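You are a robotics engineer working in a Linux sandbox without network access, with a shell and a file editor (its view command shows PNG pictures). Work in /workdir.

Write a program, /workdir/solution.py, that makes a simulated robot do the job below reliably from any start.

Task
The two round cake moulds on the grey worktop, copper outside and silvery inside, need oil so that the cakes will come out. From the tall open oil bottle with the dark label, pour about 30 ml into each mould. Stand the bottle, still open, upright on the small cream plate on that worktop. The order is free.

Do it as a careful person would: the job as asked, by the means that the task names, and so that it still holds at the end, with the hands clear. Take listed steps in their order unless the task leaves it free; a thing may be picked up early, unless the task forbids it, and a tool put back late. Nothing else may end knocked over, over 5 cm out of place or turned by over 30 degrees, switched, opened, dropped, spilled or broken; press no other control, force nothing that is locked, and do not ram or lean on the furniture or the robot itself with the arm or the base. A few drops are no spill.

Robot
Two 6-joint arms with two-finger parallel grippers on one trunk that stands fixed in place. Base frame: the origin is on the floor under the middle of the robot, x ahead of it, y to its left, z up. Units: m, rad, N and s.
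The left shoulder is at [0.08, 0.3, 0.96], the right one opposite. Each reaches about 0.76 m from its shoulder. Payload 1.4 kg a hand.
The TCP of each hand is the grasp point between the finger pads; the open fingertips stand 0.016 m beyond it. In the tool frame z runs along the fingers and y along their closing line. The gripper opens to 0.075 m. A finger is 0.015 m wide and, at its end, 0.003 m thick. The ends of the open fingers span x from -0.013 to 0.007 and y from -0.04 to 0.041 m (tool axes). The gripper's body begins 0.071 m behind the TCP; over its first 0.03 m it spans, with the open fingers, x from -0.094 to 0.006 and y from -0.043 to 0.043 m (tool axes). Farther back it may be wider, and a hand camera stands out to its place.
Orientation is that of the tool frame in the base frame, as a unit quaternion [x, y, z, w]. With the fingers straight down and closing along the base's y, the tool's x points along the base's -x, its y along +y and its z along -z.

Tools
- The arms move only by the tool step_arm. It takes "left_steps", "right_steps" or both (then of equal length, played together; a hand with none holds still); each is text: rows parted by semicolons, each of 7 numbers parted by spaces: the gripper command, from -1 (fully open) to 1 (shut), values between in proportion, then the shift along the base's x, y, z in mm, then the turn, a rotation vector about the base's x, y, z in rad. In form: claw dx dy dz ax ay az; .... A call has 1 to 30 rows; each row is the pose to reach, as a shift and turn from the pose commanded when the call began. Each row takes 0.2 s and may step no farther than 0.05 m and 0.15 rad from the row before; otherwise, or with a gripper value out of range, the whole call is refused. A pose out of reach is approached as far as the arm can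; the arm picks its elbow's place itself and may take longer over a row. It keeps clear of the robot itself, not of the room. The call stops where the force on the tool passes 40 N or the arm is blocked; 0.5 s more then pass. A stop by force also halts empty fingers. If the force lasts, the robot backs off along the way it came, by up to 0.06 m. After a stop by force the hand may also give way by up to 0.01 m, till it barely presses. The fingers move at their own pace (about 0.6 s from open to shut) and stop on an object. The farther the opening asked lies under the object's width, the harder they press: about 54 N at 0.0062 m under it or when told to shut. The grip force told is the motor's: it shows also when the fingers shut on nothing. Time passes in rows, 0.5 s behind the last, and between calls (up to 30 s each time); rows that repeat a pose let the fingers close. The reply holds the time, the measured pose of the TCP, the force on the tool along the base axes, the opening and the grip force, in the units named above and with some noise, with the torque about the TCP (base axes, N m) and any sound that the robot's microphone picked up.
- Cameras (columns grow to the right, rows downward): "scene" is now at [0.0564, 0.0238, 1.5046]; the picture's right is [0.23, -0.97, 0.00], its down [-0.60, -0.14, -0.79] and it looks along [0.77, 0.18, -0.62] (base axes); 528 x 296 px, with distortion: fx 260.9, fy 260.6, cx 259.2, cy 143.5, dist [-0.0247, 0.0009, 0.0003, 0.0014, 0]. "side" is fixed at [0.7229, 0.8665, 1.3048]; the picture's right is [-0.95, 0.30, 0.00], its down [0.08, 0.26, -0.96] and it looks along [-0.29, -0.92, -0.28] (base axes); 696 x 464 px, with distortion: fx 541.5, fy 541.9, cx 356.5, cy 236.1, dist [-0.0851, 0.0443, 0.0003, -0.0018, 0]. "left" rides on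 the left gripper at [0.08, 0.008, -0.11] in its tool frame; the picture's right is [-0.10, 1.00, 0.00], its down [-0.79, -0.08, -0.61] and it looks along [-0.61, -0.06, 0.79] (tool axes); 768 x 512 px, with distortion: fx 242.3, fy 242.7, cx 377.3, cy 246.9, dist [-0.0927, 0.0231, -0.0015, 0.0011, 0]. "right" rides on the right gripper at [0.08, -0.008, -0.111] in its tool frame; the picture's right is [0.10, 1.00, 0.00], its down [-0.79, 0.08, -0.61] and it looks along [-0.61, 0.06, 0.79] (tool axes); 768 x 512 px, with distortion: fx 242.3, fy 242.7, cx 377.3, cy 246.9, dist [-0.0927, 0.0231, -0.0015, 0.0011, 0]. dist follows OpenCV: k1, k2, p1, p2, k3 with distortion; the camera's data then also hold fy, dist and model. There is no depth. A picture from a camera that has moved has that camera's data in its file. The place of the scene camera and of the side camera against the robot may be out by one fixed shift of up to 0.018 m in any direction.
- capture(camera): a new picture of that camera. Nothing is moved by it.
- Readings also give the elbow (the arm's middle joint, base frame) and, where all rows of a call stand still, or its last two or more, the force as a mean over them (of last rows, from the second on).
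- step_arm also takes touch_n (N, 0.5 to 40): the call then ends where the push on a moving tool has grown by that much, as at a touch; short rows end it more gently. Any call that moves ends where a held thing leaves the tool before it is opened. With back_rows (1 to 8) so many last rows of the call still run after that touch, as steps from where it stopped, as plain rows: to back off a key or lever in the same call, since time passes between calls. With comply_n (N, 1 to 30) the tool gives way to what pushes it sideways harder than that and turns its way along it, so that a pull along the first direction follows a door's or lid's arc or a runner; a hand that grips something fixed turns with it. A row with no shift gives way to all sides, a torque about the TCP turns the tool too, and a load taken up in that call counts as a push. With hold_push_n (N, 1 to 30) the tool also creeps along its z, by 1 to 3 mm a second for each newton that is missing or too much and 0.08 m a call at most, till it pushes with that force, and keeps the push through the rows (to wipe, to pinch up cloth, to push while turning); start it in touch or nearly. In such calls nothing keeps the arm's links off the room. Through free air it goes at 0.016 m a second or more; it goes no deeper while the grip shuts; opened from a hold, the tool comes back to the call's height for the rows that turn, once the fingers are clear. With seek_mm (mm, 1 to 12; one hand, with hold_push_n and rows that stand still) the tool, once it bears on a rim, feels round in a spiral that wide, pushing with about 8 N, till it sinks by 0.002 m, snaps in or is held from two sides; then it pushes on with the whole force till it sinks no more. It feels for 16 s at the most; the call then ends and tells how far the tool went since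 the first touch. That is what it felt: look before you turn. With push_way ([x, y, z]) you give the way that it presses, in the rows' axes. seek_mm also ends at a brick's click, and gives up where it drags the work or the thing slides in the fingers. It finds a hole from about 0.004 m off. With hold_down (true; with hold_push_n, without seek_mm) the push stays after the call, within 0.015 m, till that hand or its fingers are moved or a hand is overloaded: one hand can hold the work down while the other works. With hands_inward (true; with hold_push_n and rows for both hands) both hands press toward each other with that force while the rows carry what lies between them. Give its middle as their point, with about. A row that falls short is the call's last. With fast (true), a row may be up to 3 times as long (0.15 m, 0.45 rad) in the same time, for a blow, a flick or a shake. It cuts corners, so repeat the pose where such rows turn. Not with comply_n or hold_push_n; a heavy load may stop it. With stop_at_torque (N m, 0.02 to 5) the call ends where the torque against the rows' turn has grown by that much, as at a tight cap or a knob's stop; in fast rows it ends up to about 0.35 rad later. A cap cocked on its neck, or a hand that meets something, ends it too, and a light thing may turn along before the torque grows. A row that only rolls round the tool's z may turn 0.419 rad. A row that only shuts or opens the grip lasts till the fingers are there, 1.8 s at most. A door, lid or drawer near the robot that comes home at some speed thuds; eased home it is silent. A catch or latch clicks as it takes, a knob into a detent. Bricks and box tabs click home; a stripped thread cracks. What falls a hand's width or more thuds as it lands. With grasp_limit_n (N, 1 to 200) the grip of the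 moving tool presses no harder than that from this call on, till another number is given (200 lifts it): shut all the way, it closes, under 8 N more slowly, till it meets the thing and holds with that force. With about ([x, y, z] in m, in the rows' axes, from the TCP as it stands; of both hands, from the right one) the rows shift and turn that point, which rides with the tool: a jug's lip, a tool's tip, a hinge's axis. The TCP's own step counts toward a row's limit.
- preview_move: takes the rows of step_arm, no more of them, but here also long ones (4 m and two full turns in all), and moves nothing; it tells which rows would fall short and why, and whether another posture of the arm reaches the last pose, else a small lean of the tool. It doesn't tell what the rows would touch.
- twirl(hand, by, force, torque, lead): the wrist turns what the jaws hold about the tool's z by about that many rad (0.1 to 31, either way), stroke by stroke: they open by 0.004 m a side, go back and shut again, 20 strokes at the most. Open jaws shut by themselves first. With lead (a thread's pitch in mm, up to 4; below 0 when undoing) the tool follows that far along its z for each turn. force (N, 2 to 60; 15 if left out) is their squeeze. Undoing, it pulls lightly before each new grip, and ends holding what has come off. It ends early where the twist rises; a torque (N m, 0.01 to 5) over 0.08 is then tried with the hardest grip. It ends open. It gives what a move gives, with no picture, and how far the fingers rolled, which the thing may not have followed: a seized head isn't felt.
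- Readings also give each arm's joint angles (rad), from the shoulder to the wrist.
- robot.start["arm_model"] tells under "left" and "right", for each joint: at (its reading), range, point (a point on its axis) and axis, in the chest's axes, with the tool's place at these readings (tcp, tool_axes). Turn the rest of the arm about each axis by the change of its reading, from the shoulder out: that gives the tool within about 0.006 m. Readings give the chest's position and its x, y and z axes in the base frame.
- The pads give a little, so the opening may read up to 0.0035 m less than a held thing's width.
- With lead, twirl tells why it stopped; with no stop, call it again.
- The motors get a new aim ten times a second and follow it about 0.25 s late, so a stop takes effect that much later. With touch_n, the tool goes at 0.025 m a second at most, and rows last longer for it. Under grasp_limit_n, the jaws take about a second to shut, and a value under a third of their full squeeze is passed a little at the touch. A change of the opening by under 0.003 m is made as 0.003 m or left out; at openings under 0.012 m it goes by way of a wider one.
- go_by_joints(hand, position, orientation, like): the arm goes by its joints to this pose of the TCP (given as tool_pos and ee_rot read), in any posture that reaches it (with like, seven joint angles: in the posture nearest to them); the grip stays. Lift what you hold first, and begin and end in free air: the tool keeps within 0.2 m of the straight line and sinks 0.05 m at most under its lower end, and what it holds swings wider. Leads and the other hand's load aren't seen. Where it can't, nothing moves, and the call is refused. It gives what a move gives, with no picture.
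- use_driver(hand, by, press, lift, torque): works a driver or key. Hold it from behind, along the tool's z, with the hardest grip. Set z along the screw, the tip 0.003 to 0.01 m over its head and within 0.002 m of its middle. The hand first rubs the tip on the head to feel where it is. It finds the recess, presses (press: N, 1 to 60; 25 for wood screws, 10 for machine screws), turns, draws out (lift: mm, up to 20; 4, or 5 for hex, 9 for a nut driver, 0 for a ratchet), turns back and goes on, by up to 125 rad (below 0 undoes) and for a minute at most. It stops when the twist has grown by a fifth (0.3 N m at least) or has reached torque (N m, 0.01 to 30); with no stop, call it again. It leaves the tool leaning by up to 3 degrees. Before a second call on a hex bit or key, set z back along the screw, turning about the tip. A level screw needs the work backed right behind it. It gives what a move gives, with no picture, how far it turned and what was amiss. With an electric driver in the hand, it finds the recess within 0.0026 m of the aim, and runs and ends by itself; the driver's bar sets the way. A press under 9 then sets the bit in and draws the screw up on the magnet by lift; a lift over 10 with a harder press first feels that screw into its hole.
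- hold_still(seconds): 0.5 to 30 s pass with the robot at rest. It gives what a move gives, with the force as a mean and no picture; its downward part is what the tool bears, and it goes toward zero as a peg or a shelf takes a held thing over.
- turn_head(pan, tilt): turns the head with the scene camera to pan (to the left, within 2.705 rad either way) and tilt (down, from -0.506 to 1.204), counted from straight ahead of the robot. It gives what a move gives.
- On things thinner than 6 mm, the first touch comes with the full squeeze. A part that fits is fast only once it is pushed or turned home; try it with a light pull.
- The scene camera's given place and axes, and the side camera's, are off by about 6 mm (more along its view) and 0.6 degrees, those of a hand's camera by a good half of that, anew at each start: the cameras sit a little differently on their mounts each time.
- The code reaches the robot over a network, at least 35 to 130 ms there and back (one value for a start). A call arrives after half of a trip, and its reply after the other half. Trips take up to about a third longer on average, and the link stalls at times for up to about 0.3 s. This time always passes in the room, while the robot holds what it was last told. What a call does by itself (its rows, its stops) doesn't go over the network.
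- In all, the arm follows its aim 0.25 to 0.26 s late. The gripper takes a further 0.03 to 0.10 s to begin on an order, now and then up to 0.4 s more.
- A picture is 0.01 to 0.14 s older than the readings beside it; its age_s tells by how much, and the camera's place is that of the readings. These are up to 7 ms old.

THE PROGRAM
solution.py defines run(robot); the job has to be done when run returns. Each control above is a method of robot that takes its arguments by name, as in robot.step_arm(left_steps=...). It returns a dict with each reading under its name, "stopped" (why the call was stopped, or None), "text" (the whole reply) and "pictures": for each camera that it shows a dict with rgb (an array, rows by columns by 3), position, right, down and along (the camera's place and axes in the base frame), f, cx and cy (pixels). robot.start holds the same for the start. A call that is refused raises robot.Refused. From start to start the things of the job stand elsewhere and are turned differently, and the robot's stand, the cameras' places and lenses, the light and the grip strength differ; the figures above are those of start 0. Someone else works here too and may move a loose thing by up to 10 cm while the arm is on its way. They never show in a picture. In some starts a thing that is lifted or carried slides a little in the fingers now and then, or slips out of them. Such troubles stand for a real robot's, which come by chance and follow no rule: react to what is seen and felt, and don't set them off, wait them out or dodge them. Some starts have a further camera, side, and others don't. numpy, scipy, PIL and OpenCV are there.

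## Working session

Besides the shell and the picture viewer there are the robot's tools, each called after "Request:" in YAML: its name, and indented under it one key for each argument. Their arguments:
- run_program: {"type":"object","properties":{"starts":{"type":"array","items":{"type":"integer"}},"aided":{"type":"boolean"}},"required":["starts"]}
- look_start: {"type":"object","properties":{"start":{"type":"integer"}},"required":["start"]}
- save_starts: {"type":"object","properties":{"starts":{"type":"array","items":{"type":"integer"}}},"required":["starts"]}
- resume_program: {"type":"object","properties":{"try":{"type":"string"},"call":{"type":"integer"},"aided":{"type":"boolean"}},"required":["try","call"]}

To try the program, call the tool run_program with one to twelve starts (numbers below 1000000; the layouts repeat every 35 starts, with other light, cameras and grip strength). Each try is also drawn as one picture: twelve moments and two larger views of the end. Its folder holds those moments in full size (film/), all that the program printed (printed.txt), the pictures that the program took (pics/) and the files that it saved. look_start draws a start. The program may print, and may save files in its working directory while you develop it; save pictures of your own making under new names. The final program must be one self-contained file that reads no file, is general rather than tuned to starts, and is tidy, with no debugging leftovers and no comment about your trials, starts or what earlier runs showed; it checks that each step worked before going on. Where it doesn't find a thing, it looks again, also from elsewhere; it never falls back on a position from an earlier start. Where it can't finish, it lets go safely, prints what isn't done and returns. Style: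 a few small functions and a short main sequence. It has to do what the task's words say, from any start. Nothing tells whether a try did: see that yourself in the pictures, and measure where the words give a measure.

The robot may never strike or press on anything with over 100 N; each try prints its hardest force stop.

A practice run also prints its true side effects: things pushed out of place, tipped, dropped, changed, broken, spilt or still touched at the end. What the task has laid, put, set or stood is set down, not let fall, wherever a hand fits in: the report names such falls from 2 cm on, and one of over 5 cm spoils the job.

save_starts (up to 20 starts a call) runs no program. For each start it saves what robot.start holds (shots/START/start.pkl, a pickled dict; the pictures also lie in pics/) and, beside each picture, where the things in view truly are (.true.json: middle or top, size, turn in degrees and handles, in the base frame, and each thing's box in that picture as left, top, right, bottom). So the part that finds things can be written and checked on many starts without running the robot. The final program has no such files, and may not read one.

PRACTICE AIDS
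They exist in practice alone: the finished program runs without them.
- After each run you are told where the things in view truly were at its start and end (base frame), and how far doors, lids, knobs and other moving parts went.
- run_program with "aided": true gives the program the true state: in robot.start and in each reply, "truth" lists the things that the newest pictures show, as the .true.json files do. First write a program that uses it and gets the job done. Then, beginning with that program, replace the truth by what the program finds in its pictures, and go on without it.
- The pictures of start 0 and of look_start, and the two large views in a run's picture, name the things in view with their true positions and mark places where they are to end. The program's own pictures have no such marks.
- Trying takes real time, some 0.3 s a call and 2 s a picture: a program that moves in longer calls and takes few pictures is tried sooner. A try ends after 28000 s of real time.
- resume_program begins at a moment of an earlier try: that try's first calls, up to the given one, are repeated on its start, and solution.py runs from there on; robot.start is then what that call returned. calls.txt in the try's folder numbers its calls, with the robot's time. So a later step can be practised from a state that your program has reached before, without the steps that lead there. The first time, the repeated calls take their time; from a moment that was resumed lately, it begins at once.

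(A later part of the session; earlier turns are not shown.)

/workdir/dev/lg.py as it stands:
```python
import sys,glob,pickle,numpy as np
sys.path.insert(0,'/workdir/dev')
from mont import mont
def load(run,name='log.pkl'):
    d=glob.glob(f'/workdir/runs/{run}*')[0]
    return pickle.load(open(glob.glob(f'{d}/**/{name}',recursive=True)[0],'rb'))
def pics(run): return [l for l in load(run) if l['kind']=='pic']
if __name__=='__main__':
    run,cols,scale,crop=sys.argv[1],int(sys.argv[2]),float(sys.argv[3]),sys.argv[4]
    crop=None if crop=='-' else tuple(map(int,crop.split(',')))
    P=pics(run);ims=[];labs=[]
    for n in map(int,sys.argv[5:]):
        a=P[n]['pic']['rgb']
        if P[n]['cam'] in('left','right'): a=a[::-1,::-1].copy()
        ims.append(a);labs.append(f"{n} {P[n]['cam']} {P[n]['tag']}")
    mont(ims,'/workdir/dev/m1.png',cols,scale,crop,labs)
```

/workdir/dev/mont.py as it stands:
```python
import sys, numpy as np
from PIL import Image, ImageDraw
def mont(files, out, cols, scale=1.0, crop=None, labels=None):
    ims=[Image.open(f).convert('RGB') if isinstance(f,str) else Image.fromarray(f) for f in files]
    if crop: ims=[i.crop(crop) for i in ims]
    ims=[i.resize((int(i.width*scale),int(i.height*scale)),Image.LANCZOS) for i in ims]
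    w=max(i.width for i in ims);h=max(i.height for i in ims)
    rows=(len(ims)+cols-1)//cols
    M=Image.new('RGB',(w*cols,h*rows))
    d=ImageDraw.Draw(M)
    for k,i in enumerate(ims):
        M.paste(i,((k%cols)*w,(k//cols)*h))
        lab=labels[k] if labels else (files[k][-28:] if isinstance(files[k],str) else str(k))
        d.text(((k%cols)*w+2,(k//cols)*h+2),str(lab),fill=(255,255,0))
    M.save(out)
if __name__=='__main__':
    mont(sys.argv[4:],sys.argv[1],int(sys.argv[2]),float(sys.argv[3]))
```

Request:
run_program:
  starts: [2001,2004,2007,2010,2012,2015,2017,2020,2023,2025,2029,2033]

```text
start 2001: the program ran to its end; ended at 226 s after 129 calls; force stops 0; side effects: none; picture: runs/026_start2001/film.png
truly, at the start (base frame, m): oil bottle middle [0.602, -0.136, 1.059], turned -1.0 degrees; copper cake mould middle [0.59, 0.18, 0.931], turned -90.0 degrees; copper cake mould middle [0.57, 0.0, 0.931], turned -90.0 degrees; dessert plate middle [0.535, -0.323, 0.901], turned -112.0 degrees; lid middle [0.5, -0.12, 0.898], turned -90.0 degrees; hob four zone key middle [0.504, 0.54, 0.896], slid to -0.0 (shut 0.0, open 0.002); oven temperature dial middle [0.479, 0.55, 0.764], turned to 0.0 degrees (shut 0.0, open 260.0); utensil drawer middle [0.656, -0.211, 0.753], slid to 0.0 (shut 0.0, open 0.359); hob three zone key middle [0.504, 0.58, 0.896], slid to -0.0 (shut 0.0, open 0.002); cutlery drawer middle [0.656, 0.192, 0.753], slid to 0.0 (shut 0.0, open 0.359); lamp button middle [0.765, 0.175, 0.908], slid to -0.0 (shut 0.0, open 0.004); tea towel middle [0.696, -0.407, 1.126], its own corners [[0.659, -0.453, 0.891], [0.601, -0.453, 0.951], [0.693, -0.403, 1.495], [0.661, -0.341, 1.111]], 8% lying open; kitchen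 roll middle [0.75, -0.065, 1.002], turned -90.0 degrees; battery table lamp middle [0.809, 0.175, 1.036], turned -90.0 degrees
truly, at the end (base frame, m): oil bottle middle [0.534, -0.331, 1.064], turned -16.0 degrees; copper cake mould middle [0.59, 0.18, 0.931], turned -90.0 degrees; copper cake mould middle [0.57, 0.0, 0.931], turned -90.0 degrees; dessert plate middle [0.535, -0.323, 0.901], turned -112.0 degrees; hob four zone key middle [0.504, 0.54, 0.896], slid to -0.0 (shut 0.0, open 0.002); hob three zone key middle [0.504, 0.58, 0.896], slid to -0.0 (shut 0.0, open 0.002); oven temperature dial middle [0.479, 0.55, 0.764], turned to 0.0 degrees (shut 0.0, open 260.0); tea towel middle [0.696, -0.407, 1.126], its own corners [[0.659, -0.453, 0.891], [0.601, -0.453, 0.951], [0.693, -0.403, 1.495], [0.661, -0.341, 1.111]], 8% lying open; lid middle [0.5, -0.12, 0.898], turned -90.0 degrees
truly, parts that move: hob four zone key slides from 0 (shut) to 2 (open) mm: -0 at the start, -0 to -0 on the way, -0 at the end; oven temperature dial turns from 0 (shut) to 260 (open) degrees: 0 at the start, 0 to 0 on the way, 0 at the end; utensil drawer slides from 0 (shut) to 359 (open) mm: 0 at the start, 0 to 0 on the way, 0 at the end; hob three zone key slides from 0 (shut) to 2 (open) mm: -0 at the start, -0 to -0 on the way, -0 at the end; cutlery drawer slides from 0 (shut) to 359 (open) mm: 0 at the start, 0 to 0 on the way, 0 at the end; lamp button slides from 0 (shut) to 4 (open) mm: -0 at the start, -0 to -0 on the way, -0 at the end
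Done. The moulds got 28.4 and 29.9 ml.

start 2004: the program ran to its end; ended at 117 s after 44 calls; force stops 0; side effects: oil bottle is still touched; picture: runs/026_start2004/film.png
truly, at the start (base frame, m): oil bottle middle [0.68, -0.14, 1.059], turned -90.0 degrees; copper cake mould middle [0.64, 0.18, 0.931], turned -90.0 degrees; copper cake mould middle [0.62, 0.0, 0.931], turned -90.0 degrees; dessert plate middle [0.61, -0.28, 0.901], turned -90.0 degrees; lid middle [0.55, -0.12, 0.898], turned -90.0 degrees; hob four zone key middle [0.554, 0.54, 0.896], slid to -0.0 (shut 0.0, open 0.002); oven temperature dial middle [0.529, 0.55, 0.764], turned to 0.0 degrees (shut 0.0, open 260.0); hob three zone key middle [0.554, 0.58, 0.896], slid to -0.0 (shut 0.0, open 0.002); utensil drawer middle [0.706, -0.211, 0.753], slid to 0.0 (shut 0.0, open 0.359); cutlery drawer middle [0.706, 0.192, 0.753], slid to 0.0 (shut 0.0, open 0.359); hob two zone key middle [0.554, 0.62, 0.896], slid to -0.0 (shut 0.0, open 0.002); hob one zone key middle [0.554, 0.66, 0.896], slid to -0.0 (shut 0.0, open 0.002); tea towel middle [0.746, -0.407, 1.126], its own corners [[0.709, -0.453, 0.891], [0.651, -0.453, 0.951], [0.743, -0.403, 1.495], [0.711, -0.341, 1.111]], 8% lying open; lamp button middle [0.815, 0.175, 0.908], slid to -0.0 (shut 0.0, open 0.004)
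truly, at the end (base frame, m): oil bottle middle [0.361, -0.407, 1.18], turned -78.0 degrees; copper cake mould middle [0.64, 0.18, 0.931], turned -90.0 degrees; copper cake mould middle [0.62, 0.0, 0.931], turned -90.0 degrees; dessert plate middle [0.61, -0.28, 0.901], turned -90.0 degrees; hob four zone key middle [0.554, 0.54, 0.896], slid to -0.0 (shut 0.0, open 0.002); hob three zone key middle [0.554, 0.58, 0.896], slid to -0.0 (shut 0.0, open 0.002); hob two zone key middle [0.554, 0.62, 0.896], slid to -0.0 (shut 0.0, open 0.002); oven temperature dial middle [0.529, 0.55, 0.764], turned to 0.0 degrees (shut 0.0, open 260.0); hob one zone key middle [0.554, 0.66, 0.896], slid to -0.0 (shut 0.0, open 0.002); tea towel middle [0.746, -0.407, 1.126], its own corners [[0.709, -0.453, 0.891], [0.651, -0.453, 0.951], [0.743, -0.403, 1.495], [0.711, -0.341, 1.111]], 8% lying open; lid middle [0.55, -0.12, 0.898], turned -90.0 degrees
truly, parts that move: hob four zone key slides from 0 (shut) to 2 (open) mm: -0 at the start, -0 to -0 on the way, -0 at the end; oven temperature dial turns from 0 (shut) to 260 (open) degrees: 0 at the start, 0 to 0 on the way, 0 at the end; hob three zone key slides from 0 (shut) to 2 (open) mm: -0 at the start, -0 to -0 on the way, -0 at the end; utensil drawer slides from 0 (shut) to 359 (open) mm: 0 at the start, 0 to 0 on the way, 0 at the end; cutlery drawer slides from 0 (shut) to 359 (open) mm: 0 at the start, 0 to 0 on the way, 0 at the end; hob two zone key slides from 0 (shut) to 2 (open) mm: -0 at the start, -0 to -0 on the way, -0 at the end; hob one zone key slides from 0 (shut) to 2 (open) mm: -0 at the start, -0 to -0 on the way, -0 at the end; lamp button slides from 0 (shut) to 4 (open) mm: -0 at the start, -0 to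 -0 on the way, -0 at the end
Trouble: the right arm was stopped: stopped in row 6 (right hand): the arm was blocked; the commanded pose is now the measured one.
Trouble: the right arm was stopped: stopped in row 19 (right hand): the arm was blocked; the commanded pose is now the measured one.
Trouble: the right arm was stopped: stopped in row 10 (right hand): the arm was blocked; the commanded pose is now the measured one.
Trouble: the right arm was stopped: stopped in row 10 (right hand): the arm was blocked; the commanded pose is now the measured one.
Trouble: the right arm was stopped: stopped in row 10 (right hand): the arm was blocked; the commanded pose is now the measured one.
Trouble: the right arm was stopped: stopped in row 14 (right hand): the arm was blocked; the commanded pose is now the measured one.
Trouble: the right arm was stopped: stopped in row 10 (right hand): the arm was blocked; the commanded pose is now the measured one.
Trouble: the right arm was stopped: stopped in row 14 (right hand): the arm was blocked; the commanded pose is now the measured one.
Trouble: the right arm was stopped: stopped in row 10 (right hand): the arm was blocked; the commanded pose is now the measured one.
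Trouble: the right arm was stopped: stopped in row 14 (right hand): the arm was blocked; the commanded pose is now the measured one.
Trouble: the right arm was stopped: stopped in row 6 (right hand): the arm was blocked; the commanded pose is now the measured one.
Trouble: the right arm was stopped: stopped in row 15 (right hand): the arm was blocked; the commanded pose is now the measured one.
Not done: a mould has only 0 ml; a mould has only 0 ml; the bottle isn't on the plate.

start 2007: the program ran to its end; ended at 225 s after 129 calls; force stops 0; side effects: none; picture: runs/026_start2007/film.png
truly, at the start (base frame, m): oil bottle middle [0.63, -0.04, 1.059], turned -90.0 degrees; copper cake mould middle [0.59, 0.28, 0.931], turned -90.0 degrees; copper cake mould middle [0.605, 0.091, 0.931], turned -177.0 degrees; dessert plate middle [0.559, -0.213, 0.901], turned 143.0 degrees; cutlery drawer middle [0.656, 0.292, 0.753], slid to 0.0 (shut 0.0, open 0.359); lid middle [0.5, -0.02, 0.898], turned -90.0 degrees; utensil drawer middle [0.656, -0.111, 0.753], slid to 0.0 (shut 0.0, open 0.359); hob four zone key middle [0.504, 0.64, 0.896], slid to -0.0 (shut 0.0, open 0.002); lamp button middle [0.765, 0.275, 0.908], slid to -0.0 (shut 0.0, open 0.004); oven temperature dial middle [0.479, 0.65, 0.764], turned to 0.0 degrees (shut 0.0, open 260.0); tea towel middle [0.696, -0.307, 1.126], its own corners [[0.659, -0.353, 0.891], [0.601, -0.353, 0.951], [0.693, -0.303, 1.495], [0.661, -0.241, 1.111]], 8% lying open; battery table lamp middle [0.809, 0.275, 1.036], turned -90.0 degrees
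truly, at the end (base frame, m): oil bottle middle [0.556, -0.211, 1.064], turned -99.0 degrees; copper cake mould middle [0.59, 0.28, 0.931], turned -90.0 degrees; copper cake mould middle [0.605, 0.091, 0.931], turned -177.0 degrees; dessert plate middle [0.559, -0.213, 0.901], turned 143.0 degrees; hob four zone key middle [0.504, 0.64, 0.896], slid to -0.0 (shut 0.0, open 0.002); oven temperature dial middle [0.479, 0.65, 0.764], turned to 0.0 degrees (shut 0.0, open 260.0); tea towel middle [0.696, -0.307, 1.126], its own corners [[0.659, -0.353, 0.891], [0.601, -0.353, 0.951], [0.693, -0.303, 1.495], [0.661, -0.241, 1.111]], 8% lying open
truly, parts that move: cutlery drawer slides from 0 (shut) to 359 (open) mm: 0 at the start, 0 to 0 on the way, 0 at the end; utensil drawer slides from 0 (shut) to 359 (open) mm: 0 at the start, 0 to 0 on the way, 0 at the end; hob four zone key slides from 0 (shut) to 2 (open) mm: -0 at the start, -0 to -0 on the way, -0 at the end; lamp button slides from 0 (shut) to 4 (open) mm: -0 at the start, -0 to -0 on the way, -0 at the end; oven temperature dial turns from 0 (shut) to 260 (open) degrees: 0 at the start, 0 to 0 on the way, 0 at the end
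Done. The moulds got 27.9 and 31.8 ml.

start 2010: the program ran to its end; ended at 206 s after 118 calls; force stops 0; side effects: none; picture: runs/026_start2010/film.png
truly, at the start (base frame, m): oil bottle middle [0.694, -0.189, 1.059], turned 107.0 degrees; copper cake mould middle [0.64, 0.13, 0.931], turned -90.0 degrees; copper cake mould middle [0.62, -0.05, 0.931], turned -90.0 degrees; dessert plate middle [0.583, -0.368, 0.901], turned -7.0 degrees; lid middle [0.55, -0.17, 0.898], turned -90.0 degrees; hob four zone key middle [0.554, 0.49, 0.896], slid to -0.0 (shut 0.0, open 0.002); oven temperature dial middle [0.529, 0.5, 0.764], turned to 0.0 degrees (shut 0.0, open 260.0); hob three zone key middle [0.554, 0.53, 0.896], slid to -0.0 (shut 0.0, open 0.002); hob two zone key middle [0.554, 0.57, 0.896], slid to -0.0 (shut 0.0, open 0.002); utensil drawer middle [0.706, -0.261, 0.753], slid to 0.0 (shut 0.0, open 0.359); hob one zone key middle [0.554, 0.61, 0.896], slid to -0.0 (shut 0.0, open 0.002); cutlery drawer middle [0.706, 0.142, 0.753], slid to 0.0 (shut 0.0, open 0.359)
truly, at the end (base frame, m): oil bottle middle [0.583, -0.37, 1.064], turned 99.0 degrees; copper cake mould middle [0.64, 0.13, 0.931], turned -90.0 degrees; copper cake mould middle [0.62, -0.05, 0.931], turned -90.0 degrees; dessert plate middle [0.583, -0.368, 0.901], turned -7.0 degrees; hob four zone key middle [0.554, 0.49, 0.896], slid to -0.0 (shut 0.0, open 0.002); hob three zone key middle [0.554, 0.53, 0.896], slid to -0.0 (shut 0.0, open 0.002); hob two zone key middle [0.554, 0.57, 0.896], slid to -0.0 (shut 0.0, open 0.002); oven temperature dial middle [0.529, 0.5, 0.764], turned to 0.0 degrees (shut 0.0, open 260.0); hob one zone key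 middle [0.554, 0.61, 0.896], slid to -0.0 (shut 0.0, open 0.002); lid middle [0.55, -0.17, 0.898], turned -90.0 degrees; tea towel middle [0.746, -0.457, 1.126], its own corners [[0.709, -0.503, 0.891], [0.651, -0.503, 0.951], [0.743, -0.453, 1.495], [0.711, -0.391, 1.111]], 8% lying open
truly, parts that move: hob four zone key slides from 0 (shut) to 2 (open) mm: -0 at the start, -0 to -0 on the way, -0 at the end; oven temperature dial turns from 0 (shut) to 260 (open) degrees: 0 at the start, 0 to 0 on the way, 0 at the end; hob three zone key slides from 0 (shut) to 2 (open) mm: -0 at the start, -0 to -0 on the way, -0 at the end; hob two zone key slides from 0 (shut) to 2 (open) mm: -0 at the start, -0 to -0 on the way, -0 at the end; utensil drawer slides from 0 (shut) to 359 (open) mm: 0 at the start, 0 to 0 on the way, 0 at the end; hob one zone key slides from 0 (shut) to 2 (open) mm: -0 at the start, -0 to -0 on the way, -0 at the end; cutlery drawer slides from 0 (shut) to 359 (open) mm: 0 at the start, 0 to 0 on the way, 0 at the end; lamp button slides from 0 (shut) to 4 (open) mm: -0 at the start, -0 to -0 on the way, -0 at the end
Done. The moulds got 30.0 and 28.7 ml.

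start 2012: the program ran to its end; ended at 228 s after 127 calls; force stops 0; side effects: none; picture: runs/026_start2012/film.png
truly, at the start (base frame, m): oil bottle middle [0.63, -0.09, 1.059], turned -90.0 degrees; copper cake mould middle [0.59, 0.23, 0.931], turned -90.0 degrees; copper cake mould middle [0.57, 0.05, 0.931], turned -90.0 degrees; dessert plate middle [0.557, -0.265, 0.901], turned -20.0 degrees; lid middle [0.5, -0.07, 0.898], turned -90.0 degrees; cutlery drawer middle [0.656, 0.242, 0.753], slid to 0.0 (shut 0.0, open 0.359); hob four zone key middle [0.504, 0.59, 0.896], slid to -0.0 (shut 0.0, open 0.002); utensil drawer middle [0.656, -0.161, 0.753], slid to 0.0 (shut 0.0, open 0.359); oven temperature dial middle [0.479, 0.6, 0.764], turned to 0.0 degrees (shut 0.0, open 260.0); lamp button middle [0.765, 0.225, 0.908], slid to -0.0 (shut 0.0, open 0.004); tea towel middle [0.696, -0.357, 1.126], its own corners [[0.659, -0.403, 0.891], [0.601, -0.403, 0.951], [0.693, -0.353, 1.495], [0.661, -0.291, 1.111]], 8% lying open; battery table lamp middle [0.809, 0.225, 1.036], turned -90.0 degrees
truly, at the end (base frame, m): oil bottle middle [0.563, -0.268, 1.064], turned -102.0 degrees; copper cake mould middle [0.59, 0.23, 0.931], turned -90.0 degrees; copper cake mould middle [0.57, 0.05, 0.931], turned -90.0 degrees; dessert plate middle [0.557, -0.265, 0.901], turned -19.0 degrees; hob four zone key middle [0.504, 0.59, 0.896], slid to -0.0 (shut 0.0, open 0.002); oven temperature dial middle [0.479, 0.6, 0.764], turned to 0.0 degrees (shut 0.0, open 260.0); tea towel middle [0.696, -0.357, 1.126], its own corners [[0.659, -0.403, 0.891], [0.601, -0.403, 0.951], [0.693, -0.353, 1.495], [0.661, -0.291, 1.111]], 8%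 lying open; lid middle [0.5, -0.07, 0.898], turned -90.0 degrees
truly, parts that move: cutlery drawer slides from 0 (shut) to 359 (open) mm: 0 at the start, 0 to 0 on the way, 0 at the end; hob four zone key slides from 0 (shut) to 2 (open) mm: -0 at the start, -0 to -0 on the way, -0 at the end; utensil drawer slides from 0 (shut) to 359 (open) mm: 0 at the start, 0 to 0 on the way, 0 at the end; oven temperature dial turns from 0 (shut) to 260 (open) degrees: 0 at the start, 0 to 0 on the way, 0 at the end; lamp button slides from 0 (shut) to 4 (open) mm: -0 at the start, -0 to -0 on the way, -0 at the end
Done. The moulds got 27.9 and 28.1 ml.

start 2015: the program ran to its end; ended at 234 s after 136 calls; force stops 0; side effects: none; picture: runs/026_start2015/film.png
truly, at the start (base frame, m): oil bottle middle [0.714, -0.133, 1.059], turned -179.0 degrees; copper cake mould middle [0.69, 0.18, 0.931], turned -90.0 degrees; copper cake mould middle [0.67, 0.0, 0.931], turned -90.0 degrees; dessert plate middle [0.636, -0.307, 0.901], turned -113.0 degrees; lid middle [0.6, -0.12, 0.898], turned -90.0 degrees; hob four zone key middle [0.604, 0.54, 0.896], slid to -0.0 (shut 0.0, open 0.002); oven temperature dial middle [0.579, 0.55, 0.764], turned to 0.0 degrees (shut 0.0, open 260.0); hob three zone key middle [0.604, 0.58, 0.896], slid to -0.0 (shut 0.0, open 0.002); hob two zone key middle [0.604, 0.62, 0.896], slid to -0.0 (shut 0.0, open 0.002); utensil drawer middle [0.756, -0.211, 0.753], slid to 0.0 (shut 0.0, open 0.359); cutlery drawer middle [0.756, 0.192, 0.753], slid to 0.0 (shut 0.0, open 0.359); hob one zone key middle [0.604, 0.66, 0.896], slid to -0.0 (shut 0.0, open 0.002)
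truly, at the end (base frame, m): oil bottle middle [0.637, -0.308, 1.064], turned 165.0 degrees; copper cake mould middle [0.69, 0.18, 0.931], turned -90.0 degrees; copper cake mould middle [0.67, 0.0, 0.931], turned -90.0 degrees; dessert plate middle [0.636, -0.307, 0.901], turned -113.0 degrees; hob four zone key middle [0.604, 0.54, 0.896], slid to -0.0 (shut 0.0, open 0.002); hob three zone key middle [0.604, 0.58, 0.896], slid to -0.0 (shut 0.0, open 0.002); hob two zone key middle [0.604, 0.62, 0.896], slid to -0.0 (shut 0.0, open 0.002); oven temperature dial middle [0.579, 0.55, 0.764], turned to 0.0 degrees (shut 0.0, open 260.0); hob one zone key middle [0.604, 0.66, 0.896], slid to -0.0 (shut 0.0, open 0.002); lid middle [0.6, -0.12, 0.898], turned -90.0 degrees
truly, parts that move: hob four zone key slides from 0 (shut) to 2 (open) mm: -0 at the start, -0 to -0 on the way, -0 at the end; oven temperature dial turns from 0 (shut) to 260 (open) degrees: 0 at the start, 0 to 0 on the way, 0 at the end; hob three zone key slides from 0 (shut) to 2 (open) mm: -0 at the start, -0 to -0 on the way, -0 at the end; hob two zone key slides from 0 (shut) to 2 (open) mm: -0 at the start, -0 to -0 on the way, -0 at the end; utensil drawer slides from 0 (shut) to 359 (open) mm: 0 at the start, 0 to 0 on the way, 0 at the end; cutlery drawer slides from 0 (shut) to 359 (open) mm: 0 at the start, 0 to 0 on the way, 0 at the end; hob one zone key slides from 0 (shut) to 2 (open) mm: -0 at the start, -0 to -0 on the way, -0 at the end; lamp button slides from 0 (shut) to 4 (open) mm: -0 at the start, -0 to -0 on the way, -0 at the end
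Done. The moulds got 31.7 and 28.4 ml.

start 2017: the program ran to its end; ended at 217 s after 127 calls; force stops 0; side effects: none; picture: runs/026_start2017/film.png
truly, at the start (base frame, m): oil bottle middle [0.657, -0.092, 1.059], turned -82.0 degrees; copper cake mould middle [0.59, 0.23, 0.931], turned -90.0 degrees; copper cake mould middle [0.57, 0.05, 0.931], turned -90.0 degrees; dessert plate middle [0.585, -0.244, 0.901], turned -172.0 degrees; lid middle [0.5, -0.07, 0.898], turned -90.0 degrees; cutlery drawer middle [0.656, 0.242, 0.753], slid to 0.0 (shut 0.0, open 0.359); hob four zone key middle [0.504, 0.59, 0.896], slid to -0.0 (shut 0.0, open 0.002); utensil drawer middle [0.656, -0.161, 0.753], slid to 0.0 (shut 0.0, open 0.359); oven temperature dial middle [0.479, 0.6, 0.764], turned to 0.0 degrees (shut 0.0, open 260.0); lamp button middle [0.765, 0.225, 0.908], slid to -0.0 (shut 0.0, open 0.004); tea towel middle [0.696, -0.357, 1.126], its own corners [[0.659, -0.403, 0.891], [0.601, -0.403, 0.951], [0.693, -0.353, 1.495], [0.661, -0.291, 1.111]], 8% lying open; battery table lamp middle [0.809, 0.225, 1.036], turned -90.0 degrees
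truly, at the end (base frame, m): oil bottle middle [0.586, -0.239, 1.064], turned -99.0 degrees; copper cake mould middle [0.59, 0.23, 0.931], turned -90.0 degrees; copper cake mould middle [0.57, 0.05, 0.931], turned -90.0 degrees; dessert plate middle [0.585, -0.244, 0.901], turned -172.0 degrees; hob four zone key middle [0.504, 0.59, 0.896], slid to -0.0 (shut 0.0, open 0.002); oven temperature dial middle [0.479, 0.6, 0.764], turned to 0.0 degrees (shut 0.0, open 260.0); tea towel middle [0.696, -0.357, 1.126], its own corners [[0.659, -0.403, 0.891], [0.601, -0.403, 0.951], [0.693, -0.353, 1.495], [0.661, -0.291, 1.111]], 8% lying open; lid middle [0.5, -0.07, 0.898], turned -90.0 degrees
truly, parts that move: cutlery drawer slides from 0 (shut) to 359 (open) mm: 0 at the start, 0 to 0 on the way, 0 at the end; hob four zone key slides from 0 (shut) to 2 (open) mm: -0 at the start, -0 to -0 on the way, -0 at the end; utensil drawer slides from 0 (shut) to 359 (open) mm: 0 at the start, 0 to 0 on the way, 0 at the end; oven temperature dial turns from 0 (shut) to 260 (open) degrees: 0 at the start, 0 to 0 on the way, 0 at the end; lamp button slides from 0 (shut) to 4 (open) mm: -0 at the start, -0 to -0 on the way, -0 at the end
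Trouble: the right arm was stopped: stopped in row 11 (right hand): the arm was blocked; the commanded pose is now the measured one.
Trouble: the right arm was stopped: stopped in row 14 (right hand): the arm was blocked; the commanded pose is now the measured one.
Done. The moulds got 32.0 and 31.7 ml.

start 2020: the program ran to its end; ended at 226 s after 129 calls; force stops 0; side effects: none; picture: runs/026_start2020/film.png
truly, at the start (base frame, m): oil bottle middle [0.583, -0.208, 1.059], turned 178.0 degrees; copper cake mould middle [0.59, 0.13, 0.931], turned -90.0 degrees; copper cake mould middle [0.57, -0.05, 0.931], turned -90.0 degrees; dessert plate middle [0.545, -0.368, 0.901], turned 160.0 degrees; lid middle [0.5, -0.17, 0.898], turned -90.0 degrees; hob four zone key middle [0.504, 0.49, 0.896], slid to -0.0 (shut 0.0, open 0.002); oven temperature dial middle [0.479, 0.5, 0.764], turned to 0.0 degrees (shut 0.0, open 260.0); hob three zone key middle [0.504, 0.53, 0.896], slid to -0.0 (shut 0.0, open 0.002); utensil drawer middle [0.656, -0.261, 0.753], slid to 0.0 (shut 0.0, open 0.359); hob two zone key middle [0.504, 0.57, 0.896], slid to -0.0 (shut 0.0, open 0.002); cutlery drawer middle [0.656, 0.142, 0.753], slid to 0.0 (shut 0.0, open 0.359); lamp button middle [0.765, 0.125, 0.908], slid to -0.0 (shut 0.0, open 0.004); tea towel middle [0.696, -0.457, 1.126], its own corners [[0.659, -0.503, 0.891], [0.601, -0.503, 0.951], [0.693, -0.453, 1.495], [0.661, -0.391, 1.111]], 8% lying open; kitchen roll middle [0.75, -0.115, 1.002], turned -90.0 degrees; bottle stopper middle [0.825, -0.2, 0.909], turned -90.0 degrees
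truly, at the end (base frame, m): oil bottle middle [0.543, -0.369, 1.064], turned 167.0 degrees; copper cake mould middle [0.59, 0.13, 0.931], turned -90.0 degrees; copper cake mould middle [0.57, -0.05, 0.931], turned -90.0 degrees; dessert plate middle [0.545, -0.368, 0.901], turned 160.0 degrees; hob four zone key middle [0.504, 0.49, 0.896], slid to -0.0 (shut 0.0, open 0.002); hob three zone key middle [0.504, 0.53, 0.896], slid to -0.0 (shut 0.0, open 0.002); hob two zone key middle [0.504, 0.57, 0.896], slid to -0.0 (shut 0.0, open 0.002); oven temperature dial middle [0.479, 0.5, 0.764], turned to 0.0 degrees (shut 0.0, open 260.0); lid middle [0.5, -0.17, 0.898], turned -90.0 degrees; tea towel middle [0.696, -0.457, 1.126], its own corners [[0.659, -0.503, 0.891], [0.601, -0.503, 0.951], [0.693, -0.453, 1.495], [0.661, -0.391, 1.111]], 8% lying open
truly, parts that move: hob four zone key slides from 0 (shut) to 2 (open) mm: -0 at the start, -0 to -0 on the way, -0 at the end; oven temperature dial turns from 0 (shut) to 260 (open) degrees: 0 at the start, 0 to 0 on the way, 0 at the end; hob three zone key slides from 0 (shut) to 2 (open) mm: -0 at the start, -0 to -0 on the way, -0 at the end; utensil drawer slides from 0 (shut) to 359 (open) mm: 0 at the start, 0 to 0 on the way, 0 at the end; hob two zone key slides from 0 (shut) to 2 (open) mm: -0 at the start, -0 to -0 on the way, -0 at the end; cutlery drawer slides from 0 (shut) to 359 (open) mm: 0 at the start, 0 to 0 on the way, 0 at the end; lamp button slides from 0 (shut) to 4 (open) mm: -0 at the start, -0 to -0 on the way, -0 at the end
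Done. The moulds got 28.9 and 31.8 ml.

start 2023: the program ran to its end; ended at 214 s after 121 calls; force stops 0; side effects: none; picture: runs/026_start2023/film.png
truly, at the start (base frame, m): oil bottle middle [0.646, -0.088, 1.059], turned 1.0 degrees; copper cake mould middle [0.59, 0.23, 0.931], turned -90.0 degrees; copper cake mould middle [0.608, 0.045, 0.931], turned -92.0 degrees; dessert plate middle [0.577, -0.27, 0.901], turned -47.0 degrees; lid middle [0.5, -0.07, 0.898], turned -90.0 degrees; cutlery drawer middle [0.656, 0.242, 0.753], slid to 0.0 (shut 0.0, open 0.359); hob four zone key middle [0.504, 0.59, 0.896], slid to -0.0 (shut 0.0, open 0.002); utensil drawer middle [0.656, -0.161, 0.753], slid to 0.0 (shut 0.0, open 0.359); oven temperature dial middle [0.479, 0.6, 0.764], turned to 0.0 degrees (shut 0.0, open 260.0); lamp button middle [0.765, 0.225, 0.908], slid to -0.0 (shut 0.0, open 0.004); tea towel middle [0.696, -0.357, 1.126], its own corners [[0.659, -0.403, 0.891], [0.601, -0.403, 0.951], [0.693, -0.353, 1.495], [0.661, -0.291, 1.111]], 8% lying open; battery table lamp middle [0.809, 0.225, 1.036], turned -90.0 degrees
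truly, at the end (base frame, m): oil bottle middle [0.577, -0.272, 1.064], turned -12.0 degrees; copper cake mould middle [0.59, 0.23, 0.931], turned -90.0 degrees; copper cake mould middle [0.608, 0.045, 0.931], turned -92.0 degrees; dessert plate middle [0.577, -0.27, 0.901], turned -47.0 degrees; hob four zone key middle [0.504, 0.59, 0.896], slid to -0.0 (shut 0.0, open 0.002); oven temperature dial middle [0.479, 0.6, 0.764], turned to 0.0 degrees (shut 0.0, open 260.0); tea towel middle [0.696, -0.357, 1.126], its own corners [[0.659, -0.403, 0.891], [0.601, -0.403, 0.951], [0.693, -0.353, 1.495], [0.661, -0.291, 1.111]], 8% lying open; lid middle [0.5, -0.07, 0.898], turned -90.0 degrees
truly, parts that move: cutlery drawer slides from 0 (shut) to 359 (open) mm: 0 at the start, 0 to 0 on the way, 0 at the end; hob four zone key slides from 0 (shut) to 2 (open) mm: -0 at the start, -0 to -0 on the way, -0 at the end; utensil drawer slides from 0 (shut) to 359 (open) mm: 0 at the start, 0 to 0 on the way, 0 at the end; oven temperature dial turns from 0 (shut) to 260 (open) degrees: 0 at the start, 0 to 0 on the way, 0 at the end; lamp button slides from 0 (shut) to 4 (open) mm: -0 at the start, -0 to -0 on the way, -0 at the end
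Done. The moulds got 27.9 and 28.9 ml.

start 2025: the program ran to its end; ended at 378 s after 200 calls; force stops 0; side effects: none; picture: runs/026_start2025/film.png
truly, at the start (base frame, m): oil bottle middle [0.63, -0.14, 1.059], turned -90.0 degrees; copper cake mould middle [0.59, 0.18, 0.931], turned -90.0 degrees; copper cake mould middle [0.57, 0.0, 0.931], turned -90.0 degrees; dessert plate middle [0.532, -0.326, 0.901], turned 18.0 degrees; hob four zone key middle [0.504, 0.54, 0.896], slid to -0.0 (shut 0.0, open 0.002); lid middle [0.5, -0.12, 0.898], turned -90.0 degrees; oven temperature dial middle [0.479, 0.55, 0.764], turned to 0.0 degrees (shut 0.0, open 260.0); hob three zone key middle [0.504, 0.58, 0.896], slid to -0.0 (shut 0.0, open 0.002); cutlery drawer middle [0.656, 0.192, 0.753], slid to 0.0 (shut 0.0, open 0.359); hob two zone key middle [0.504, 0.62, 0.896], slid to -0.0 (shut 0.0, open 0.002); utensil drawer middle [0.656, -0.211, 0.753], slid to 0.0 (shut 0.0, open 0.359); lamp button middle [0.765, 0.175, 0.908], slid to -0.0 (shut 0.0, open 0.004); battery table lamp middle [0.809, 0.175, 1.036], turned -90.0 degrees
truly, at the end (base frame, m): oil bottle middle [0.532, -0.328, 1.064], turned -108.0 degrees; copper cake mould middle [0.59, 0.18, 0.931], turned -90.0 degrees; copper cake mould middle [0.57, 0.0, 0.931], turned -90.0 degrees; dessert plate middle [0.532, -0.326, 0.901], turned 18.0 degrees; hob four zone key middle [0.504, 0.54, 0.896], slid to -0.0 (shut 0.0, open 0.002); hob three zone key middle [0.504, 0.58, 0.896], slid to -0.0 (shut 0.0, open 0.002); hob two zone key middle [0.504, 0.62, 0.896], slid to -0.0 (shut 0.0, open 0.002); oven temperature dial middle [0.479, 0.55, 0.764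], turned to 0.0 degrees (shut 0.0, open 260.0); tea towel middle [0.696, -0.407, 1.126], its own corners [[0.659, -0.453, 0.891], [0.601, -0.453, 0.951], [0.693, -0.403, 1.495], [0.661, -0.341, 1.111]], 8% lying open; lid middle [0.5, -0.12, 0.898], turned -90.0 degrees
truly, parts that move: hob four zone key slides from 0 (shut) to 2 (open) mm: -0 at the start, -0 to -0 on the way, -0 at the end; oven temperature dial turns from 0 (shut) to 260 (open) degrees: 0 at the start, 0 to 0 on the way, 0 at the end; hob three zone key slides from 0 (shut) to 2 (open) mm: -0 at the start, -0 to -0 on the way, -0 at the end; cutlery drawer slides from 0 (shut) to 359 (open) mm: 0 at the start, 0 to 0 on the way, 0 at the end; hob two zone key slides from 0 (shut) to 2 (open) mm: -0 at the start, -0 to -0 on the way, -0 at the end; utensil drawer slides from 0 (shut) to 359 (open) mm: 0 at the start, 0 to 0 on the way, 0 at the end; lamp button slides from 0 (shut) to 4 (open) mm: -0 at the start, -0 to -0 on the way, -0 at the end
Trouble: the bottle has slid in the fingers.
Trouble: the bottle has slid in the fingers.
Done. The moulds got 31.2 and 28.4 ml.

start 2029: the program ran to its end; ended at 239 s after 141 calls; force stops 0; side effects: none; picture: runs/026_start2029/film.png
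truly, at the start (base frame, m): oil bottle middle [0.673, -0.146, 1.059], turned -90.0 degrees; copper cake mould middle [0.59, 0.18, 0.931], turned -90.0 degrees; copper cake mould middle [0.57, 0.0, 0.931], turned -90.0 degrees; dessert plate middle [0.521, -0.257, 0.901], turned -98.0 degrees; hob four zone key middle [0.504, 0.54, 0.896], slid to -0.0 (shut 0.0, open 0.002); lid middle [0.5, -0.12, 0.898], turned -90.0 degrees; oven temperature dial middle [0.479, 0.55, 0.764], turned to 0.0 degrees (shut 0.0, open 260.0); hob three zone key middle [0.504, 0.58, 0.896], slid to -0.0 (shut 0.0, open 0.002); cutlery drawer middle [0.656, 0.192, 0.753], slid to 0.0 (shut 0.0, open 0.359); hob two zone key middle [0.504, 0.62, 0.896], slid to -0.0 (shut 0.0, open 0.002); utensil drawer middle [0.656, -0.211, 0.753], slid to 0.0 (shut 0.0, open 0.359); lamp button middle [0.765, 0.175, 0.908], slid to -0.0 (shut 0.0, open 0.004); battery table lamp middle [0.809, 0.175, 1.036], turned -90.0 degrees
truly, at the end (base frame, m): oil bottle middle [0.517, -0.259, 1.064], turned -97.0 degrees; copper cake mould middle [0.59, 0.18, 0.931], turned -90.0 degrees; copper cake mould middle [0.57, 0.0, 0.931], turned -90.0 degrees; dessert plate middle [0.521, -0.257, 0.901], turned -98.0 degrees; hob four zone key middle [0.504, 0.54, 0.896], slid to -0.0 (shut 0.0, open 0.002); hob three zone key middle [0.504, 0.58, 0.896], slid to -0.0 (shut 0.0, open 0.002); hob two zone key middle [0.504, 0.62, 0.896], slid to -0.0 (shut 0.0, open 0.002); oven temperature dial middle [0.479, 0.55, 0.764], turned to 0.0 degrees (shut 0.0, open 260.0); tea towel middle [0.696, -0.407, 1.126], its own corners [[0.659, -0.453, 0.891], [0.601, -0.453, 0.951], [0.693, -0.403, 1.495], [0.661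, -0.341, 1.111]], 8% lying open; lid middle [0.5, -0.12, 0.898], turned -90.0 degrees
truly, parts that move: hob four zone key slides from 0 (shut) to 2 (open) mm: -0 at the start, -0 to -0 on the way, -0 at the end; oven temperature dial turns from 0 (shut) to 260 (open) degrees: 0 at the start, 0 to 0 on the way, 0 at the end; hob three zone key slides from 0 (shut) to 2 (open) mm: -0 at the start, -0 to -0 on the way, -0 at the end; cutlery drawer slides from 0 (shut) to 359 (open) mm: 0 at the start, 0 to 0 on the way, 0 at the end; hob two zone key slides from 0 (shut) to 2 (open) mm: -0 at the start, -0 to -0 on the way, -0 at the end; utensil drawer slides from 0 (shut) to 359 (open) mm: 0 at the start, 0 to 0 on the way, 0 at the end; lamp button slides from 0 (shut) to 4 (open) mm: -0 at the start, -0 to -0 on the way, -0 at the end
Done. The moulds got 31.6 and 28.1 ml.

start 2033: the program ran to its end; ended at 224 s after 121 calls; force stops 0; side effects: none; picture: runs/026_start2033/film.png
truly, at the start (base frame, m): oil bottle middle [0.63, 0.01, 1.059], turned -90.0 degrees; copper cake mould middle [0.59, 0.33, 0.931], turned -90.0 degrees; copper cake mould middle [0.57, 0.15, 0.931], turned -90.0 degrees; dessert plate middle [0.546, -0.164, 0.901], turned -121.0 degrees; lid middle [0.5, 0.03, 0.898], turned -90.0 degrees; cutlery drawer middle [0.656, 0.342, 0.753], slid to 0.0 (shut 0.0, open 0.359); lamp button middle [0.765, 0.325, 0.908], slid to -0.0 (shut 0.0, open 0.004); utensil drawer middle [0.656, -0.061, 0.753], slid to 0.0 (shut 0.0, open 0.359); tea towel middle [0.696, -0.257, 1.126], its own corners [[0.659, -0.303, 0.891], [0.601, -0.303, 0.951], [0.693, -0.253, 1.495], [0.661, -0.191, 1.111]], 8% lying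 open; battery table lamp middle [0.809, 0.325, 1.036], turned -90.0 degrees; oven temperature dial middle [0.479, 0.7, 0.764], turned to 0.0 degrees (shut 0.0, open 260.0); kitchen roll middle [0.75, 0.085, 1.002], turned -90.0 degrees
truly, at the end (base frame, m): oil bottle middle [0.543, -0.159, 1.064], turned -97.0 degrees; copper cake mould middle [0.59, 0.33, 0.931], turned -90.0 degrees; copper cake mould middle [0.57, 0.15, 0.931], turned -90.0 degrees; dessert plate middle [0.546, -0.164, 0.901], turned -121.0 degrees; oven temperature dial middle [0.479, 0.7, 0.764], turned to 0.0 degrees (shut 0.0, open 260.0); tea towel middle [0.696, -0.257, 1.126], its own corners [[0.659, -0.303, 0.891], [0.601, -0.303, 0.951], [0.693, -0.253, 1.495], [0.661, -0.191, 1.111]], 8% lying open
truly, parts that move: cutlery drawer slides from 0 (shut) to 359 (open) mm: 0 at the start, 0 to 0 on the way, 0 at the end; lamp button slides from 0 (shut) to 4 (open) mm: -0 at the start, -0 to -0 on the way, -0 at the end; utensil drawer slides from 0 (shut) to 359 (open) mm: 0 at the start, 0 to 0 on the way, 0 at the end; oven temperature dial turns from 0 (shut) to 260 (open) degrees: 0 at the start, 0 to 0 on the way, 0 at the end
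Done. The moulds got 27.9 and 32.6 ml.
```

```bash
cd /workdir; grep -v "label\|search\|standing" runs/026_start2004/trace.txt | sed -n 6,48p | cut -c1-165 | sed 's/the right arm was stopped: //'; echo; grep -n "TROUBLE" -B5 -A4 runs/026_start2017/trace.txt | cut -c1-165
```

```text
   9.4 c4 look pic 0 bias [ 3.5 -0.8  0.7] 
   9.4 == survey
  11.7 c5 move r 0 0.330 -0.400 1.100 err [-0.3 -1.1 -1.4] [ 0.3  0.2 -0.2] dq [-0.2  0.2  0.1 -0.  -0.1  0. ] lag  2  0.6 op 75.0
  18.9 c10 move r 0 0.390 -0.213 1.110 err [2.4 1.7 2.9] [ 0.8 -0.6 -0.2] dq [-0.1  0.1 -0.4 -0.5 -0.3  0.5] lag  7  1.3 op 75.0
  18.9 c11 look pic 4 bias [ 5.  -0.1 -1.5] 
  18.9 == pick_up
  22.4 c12 move r 0 0.460 -0.165 1.031 err [-1.1 -1.7 -2.4] [-0.   0.5 -0.3] dq [-0.1 -0.1  0.3  0.4  0.2  0.2] lag  4  0.7 op 75.0
  22.4 c13 look pic 5 bias [ 5.1 -0.1 -1.7] 
  30.5 c14 move r 0 0.528 -0.160 1.029 err [1.  1.1 4.8] [ 0.4 -0.8  0.4] dq [-0.1 -0.1 -0.2 -0.6 -0.5  0.1] lag 10  1.7 op 75.0
  30.5 c15 look pic 6 bias [ 5.  -0.4 -1.7] 
  38.5 c16 move r 0 0.596 -0.151 1.020 err [-0.2  1.2  1.8] [-0.2 -0.2 -0.1] dq [ 0.2 -0.1 -0.2  0.1  0.3 -0.2] lag 11  1.5 op 75.0
  38.5 c17 look pic 7 bias [ 5.2 -0.6 -1.9] 
  45.7 c18 move r 0 0.607 -0.149 1.019 err [-0.   0.4 -0. ] [-0.   0.3  0. ] dq [ 0.  -0.  -0.3  0.6 -0.   0. ] lag 11  1.2 op 75.0
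  48.0 c19 move r 0 0.659 -0.141 1.017 err [-0.3 -0.2  2.3] [ 0.2 -0.3 -0. ] dq [-0.  -0.2  0.1 -0.2 -0.   0.1] lag 13  1.6 op 75.0
  54.0 TROUBLE stopped in row 14 (right hand): the arm was blocked; the commanded pose is now the measured one
  54.0 == lower
  56.3 TROUBLE stopped in row 6 (right hand): the arm was blocked; the commanded pose is now the measured one
  56.3 == recover
  56.3 == stand_on_plate
  61.5 TROUBLE stopped in row 19 (right hand): the arm was blocked; the commanded pose is now the measured one
  61.5 == recover
  61.5 == stand_on_plate
  63.9 c24 move r 1 0.516 -0.388 1.130 err [12.4 -5.  33.2] [-2.  -6.8  0.3] dq [-0.3  1.3 -2.3 -6.1 -0.6  0.2] lag  9  0.4 op 60.4
  67.5 TROUBLE stopped in row 10 (right hand): the arm was blocked; the commanded pose is now the measured one
  67.5 == recover
  67.5 == stand_on_plate
  71.2 c27 move r 1 0.516 -0.388 1.130 err [11.5 -3.  18.3] [ 0.6 -4.2 -0. ] dq [-0.2  1.7 -1.6 -4.5 -0.4  2. ] lag 16  3.7 op 60.4
  74.8 TROUBLE stopped in row 10 (right hand): the arm was blocked; the commanded pose is now the measured one
  74.8 == recover
  74.8 == stand_on_plate
  78.4 c30 move r 1 0.516 -0.387 1.130 err [ 8.1 -1.5 15.4] [ 0.6 -3.6  0.1] dq [-0.2  1.  -0.9 -4.  -0.4  1.8] lag 18  4.1 op 60.4
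  81.9 TROUBLE stopped in row 10 (right hand): the arm was blocked; the commanded pose is now the measured one
  81.9 == recover
  81.9 == stand_on_plate
  86.0 TROUBLE stopped in row 14 (right hand): the arm was blocked; the commanded pose is now the measured one
  86.0 == recover
  86.0 == stand_on_plate
  88.2 c34 move r 1 0.516 -0.387 1.130 err [11.3 -4.6 32.6] [-2.2 -6.8  0.4] dq [-0.4  1.1 -2.  -6.2 -0.8 -0.1] lag  8  0.3 op 60.4
  91.8 TROUBLE stopped in row 10 (right hand): the arm was blocked; the commanded pose is now the measured one
  91.8 == recover
  91.8 == stand_on_plate
  95.9 TROUBLE stopped in row 14 (right hand): the arm was blocked; the commanded pose is now the measured one
  95.9 == recover

189- 175.1    oil 71.9 0.15/0.04
190- 175.1 LEFT 71.6
191- 175.1 == stand_on_plate
192- 179.1 c106 move r 1 0.491 -0.350 1.127 err [ 1.1 -0.3  1.8] [-0.1 -0.5 -0.2] dq [ 0.1  0.1  0.  -0.6  0.3  0. ] lag 38  7.6 op 59.7
193- 179.1    search pic 43 plate_score 0.562 -0.238 e[nan nan] 0.90
194: 182.9 TROUBLE the right arm was stopped: stopped in row 11 (right hand): the arm was blocked; the commanded pose is now the measured one
195- 182.9 == recover
196- 182.9 == stand_on_plate
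197: 187.0 TROUBLE the right arm was stopped: stopped in row 14 (right hand): the arm was blocked; the commanded pose is now the measured one
198- 187.0 == recover
199- 187.0 == stand_on_plate
200- 189.0 c110 move r 1 0.480 -0.352 1.127 err [11.9 -3.  38.7] [-1.5 -8.2  0.6] dq [-0.5  0.7 -1.6 -7.5 -1.1  0.3] lag  7  0.8 op 59.7
201- 189.0    search pic 44 plate_score 0.561 -0.237 e[nan nan] 0.90
```

```bash
cd /workdir; cat > dev/t38.py <<'EOF'
import sys,numpy as np
sys.path.insert(0,'/workdir/dev')
from lg import load
np.set_printoptions(precision=1,suppress=True,linewidth=200)
L=load(sys.argv[1])
for i in range(int(sys.argv[2])-1,int(sys.argv[3])):
    l=L[i]
    if l['kind']!='step_arm': continue
    r=l['r']; st=list(l['kw'].values())[0].split(';')
    print(i+1,len(st),'t%.1f'%r['time_s'],r['right_tool_pos'],'q',np.degrees(r['right_joint angles']),'aim-q',np.degrees(l['aim']-r['right_joint angles'])[[0,1,3,4,5,6]] if 'aim' in l else r['stopped'][:18],'F',r['right_wrist_force'],'last',np.array(st[-1].split(),float)[1:]*[1,1,1,57.3,57.3,57.3])
EOF
python dev/t38.py 026_start2004 19 34; echo; python dev/t38.py 026_start2017 17 32 | cut -c1-220
```

```text
19 8 t48.0 [0.6637, -0.1388, 1.0406] q [ 17.1  30.5   0.   95.7 -34.6  99.    3. ] aim-q [-0.2  0.7  0.6  0.2 -0.1 -0.3] F [3.8, 1.4, 0.5] last [52.6  7.4 -2.  -0.  -0.2 -0. ]
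20 6 t50.0 [0.6638, -0.1386, 1.0395] q [ 17.1  30.6   0.   95.7 -34.5  98.9   3. ] aim-q [-0.2  0.6  0.6  0.1  0.  -0.3] F [0.3, 0.6, 2.7] last [0. 0. 0. 0. 0. 0.]
21 14 t54.0 [0.6563, -0.141, 1.0436] q [ 17.1  28.4   0.   89.7 -17.6  98.8   2.8] aim-q stopped in row 14  F [0.5, -0.1, -1.3] last [  2.    1.  109.    2.6  -8.5   0.1]
22 6 t56.3 [0.6721, -0.1373, 1.0414] q [ 17.1  32.6   0.   94.5 -37.9  99.1   2.5] aim-q stopped in row 6 ( F [-2.2, -0.7, -1.3] last [ 11.1   1.2  27.9   4.6 -15.6  -0.3]
23 19 t61.5 [0.5186, -0.3894, 1.1125] q [-18.1  -5.9   0.  116.6 -11.7  69.9   0.7] aim-q stopped in row 19  F [0.7, -0.4, -2.2] last [-149.3 -253.2  140.8   -4.9   -4.    -5.8]
24 8 t63.9 [0.5311, -0.3934, 1.1835] q [-18.2  -6.    0.  113.1 -22.   69.4  -0.6] aim-q [ 0.2 -1.9  1.7  0.6  0.2 -0.4] F [-3.5, 1.1, -4.7] last [  4.5  -1.4  70.   -5.9 -13.    0.4]
26 10 t67.5 [0.5945, -0.2709, 1.046] q [  3.4  11.    0.  115.4 -28.6  91.2   1.2] aim-q stopped in row 10  F [-0.3, 0.9, -1.1] last [ 76.1 118.9 -99.6   6.4   5.6   0.2]
27 14 t71.2 [0.531, -0.3925, 1.1687] q [-18.1  -5.7   0.  113.8 -20.4  69.6   1.2] aim-q [ 0.1 -2.3  1.  -1.  -0.  -2.2] F [-2.7, 1.1, -6.8] last [ -71.6 -119.7  136.8   -3.2  -12.3    0.4]
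29 10 t74.8 [0.5948, -0.2696, 1.0456] q [  3.5  11.1   0.  115.4 -28.8  91.2   1.6] aim-q stopped in row 10  F [-0.2, -0.8, -2.0] last [ 74.7 118.7 -84.5   3.8   3.    0. ]
30 14 t78.4 [0.5278, -0.3903, 1.1657] q [-17.9  -6.4   0.  114.6 -19.9  69.8   1.1] aim-q [-0.  -1.6  0.2 -1.6 -0.  -2.1] F [-2.5, 1.1, -4.4] last [ -72.  -120.1  137.    -3.5  -12.2    0.3]
32 10 t81.9 [0.5971, -0.2728, 1.0459] q [  3.1  11.5   0.  114.8 -28.5  91.1   1.5] aim-q stopped in row 10  F [0.1, 0.6, -0.9] last [ 77.7 116.3 -81.5   3.7   2.5  -0. ]
33 14 t86.0 [0.5281, -0.3892, 1.126] q [-17.9  -4.5   0.  114.6 -13.7  69.6   1.2] aim-q stopped in row 14  F [-0.4, 0.0, -3.7] last [ -74.  -116.7  137.3   -3.5  -12.3    0.6]
34 7 t88.2 [0.5301, -0.3921, 1.1824] q [-18.1  -6.3   0.  113.5 -22.1  69.3  -0.8] aim-q [ 0.2 -1.7  1.3  0.7  0.4 -0.2] F [-1.4, 1.5, -4.3] last [ -5.4  -0.4  56.5  -5.6 -10.6  -0.1]

18 4 t45.0 [0.591, -0.0992, 1.0374] q [ 24.5  19.9   0.  112.1 -40.2 103.9   2.9] aim-q [-0.1  0.6  0.4  0.5  0.2 -0.1] F [1.0, 0.8, 1.3] last [10.5  3.6 -0.2  0.2 -0.2 -0.7]
19 8 t47.2 [0.6425, -0.0892, 1.0341] q [ 23.2  30.2   0.   97.4 -35.5 103.    2.6] aim-q [-0.2  0.6  0.2  0.5 -0.1  0.2] F [1.7, 0.8, 1.2] last [51.9 10.3 -3.4 -0.1  0.1 -0.2]
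20 6 t49.1 [0.6426, -0.09, 1.0328] q [ 23.1  30.2   0.   97.4 -35.3 103.1   2.6] aim-q [-0.1  0.6  0.2  0.3 -0.2  0.2] F [-1.2, 0.9, 2.4] last [0. 0. 0. 0. 0. 0.]
21 14 t52.6 [0.6412, -0.0913, 1.081] q [ 23.   26.4   0.   90.3 -23.1 102.8   2.6] aim-q [-0.1 -1.3 -1.3 -6.4  0.2  0.1] F [-4.0, -1.0, -2.6] last [  2.3  -0.7 107.9   3.3  -8.   -0.3]
23 11 t55.8 [0.6433, -0.0918, 1.1474] q [ 22.8  25.1   0.   77.8 -10.  102.4   2.5] aim-q [ 0.1 -1.4 -1.1 -6.   0.4 -0.1] F [-3.7, 0.6, -3.5] last [-2.2 -0.3 64.9 -0.1 -0.4  0.2]
25 7 t58.1 [0.5526, -0.1084, 1.1436] q [ 25.8   5.1   0.  103.5 -15.2 105.4   3.2] aim-q [-0.  -0.8 -1.8 -6.1  0.2 -0.3] F [-2.6, -1.7, -5.2] last [-86.7 -16.5  -5.3   0.5   0.6   0.1]
26 14 t61.6 [0.5144, -0.1629, 1.1412] q [ 35.    6.3   0.  111.2 -31.2 140.7 -45.3] aim-q [ 0.  -1.1 -1.1 -4.   0.1 -1.3] F [0.7, 1.4, -2.8] last [-43.  -56.7 -22.  -43.5   1.2 -29.3]
28 8 t64.2 [0.5109, -0.1643, 1.1465] q [ 34.4   3.7   0.  111.8 -28.8 139.  -37. ] aim-q [-0.1 -0.5 -1.3 -4.6  0.  -1.1] F [-0.5, -0.1, -3.0] last [-0.8 -0.8  4.4  7.8 -2.4  1.9]
30 11 t67.4 [0.5226, -0.1623, 1.0733] q [ 35.9  24.5   0.  119.5 -67.9 143.2 -94.1] aim-q [-0.3 -1.  -1.  -4.1 -0.8 -1.3] F [0.8, 0.3, -4.8] last [  9.5   1.8 -75.1 -47.5   8.7 -10.8]
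32 4 t69.1 [0.5241, -0.1614, 1.0775] q [ 35.6  23.9   0.  119.8 -67.8 141.7 -94.3] aim-q [-0.2 -0.8 -1.2 -4.  -0.9 -0.9] F [-1.1, -1.4, -2.4] last [ 2.   1.3  3.  -0.3 -0.4  1.2]
```

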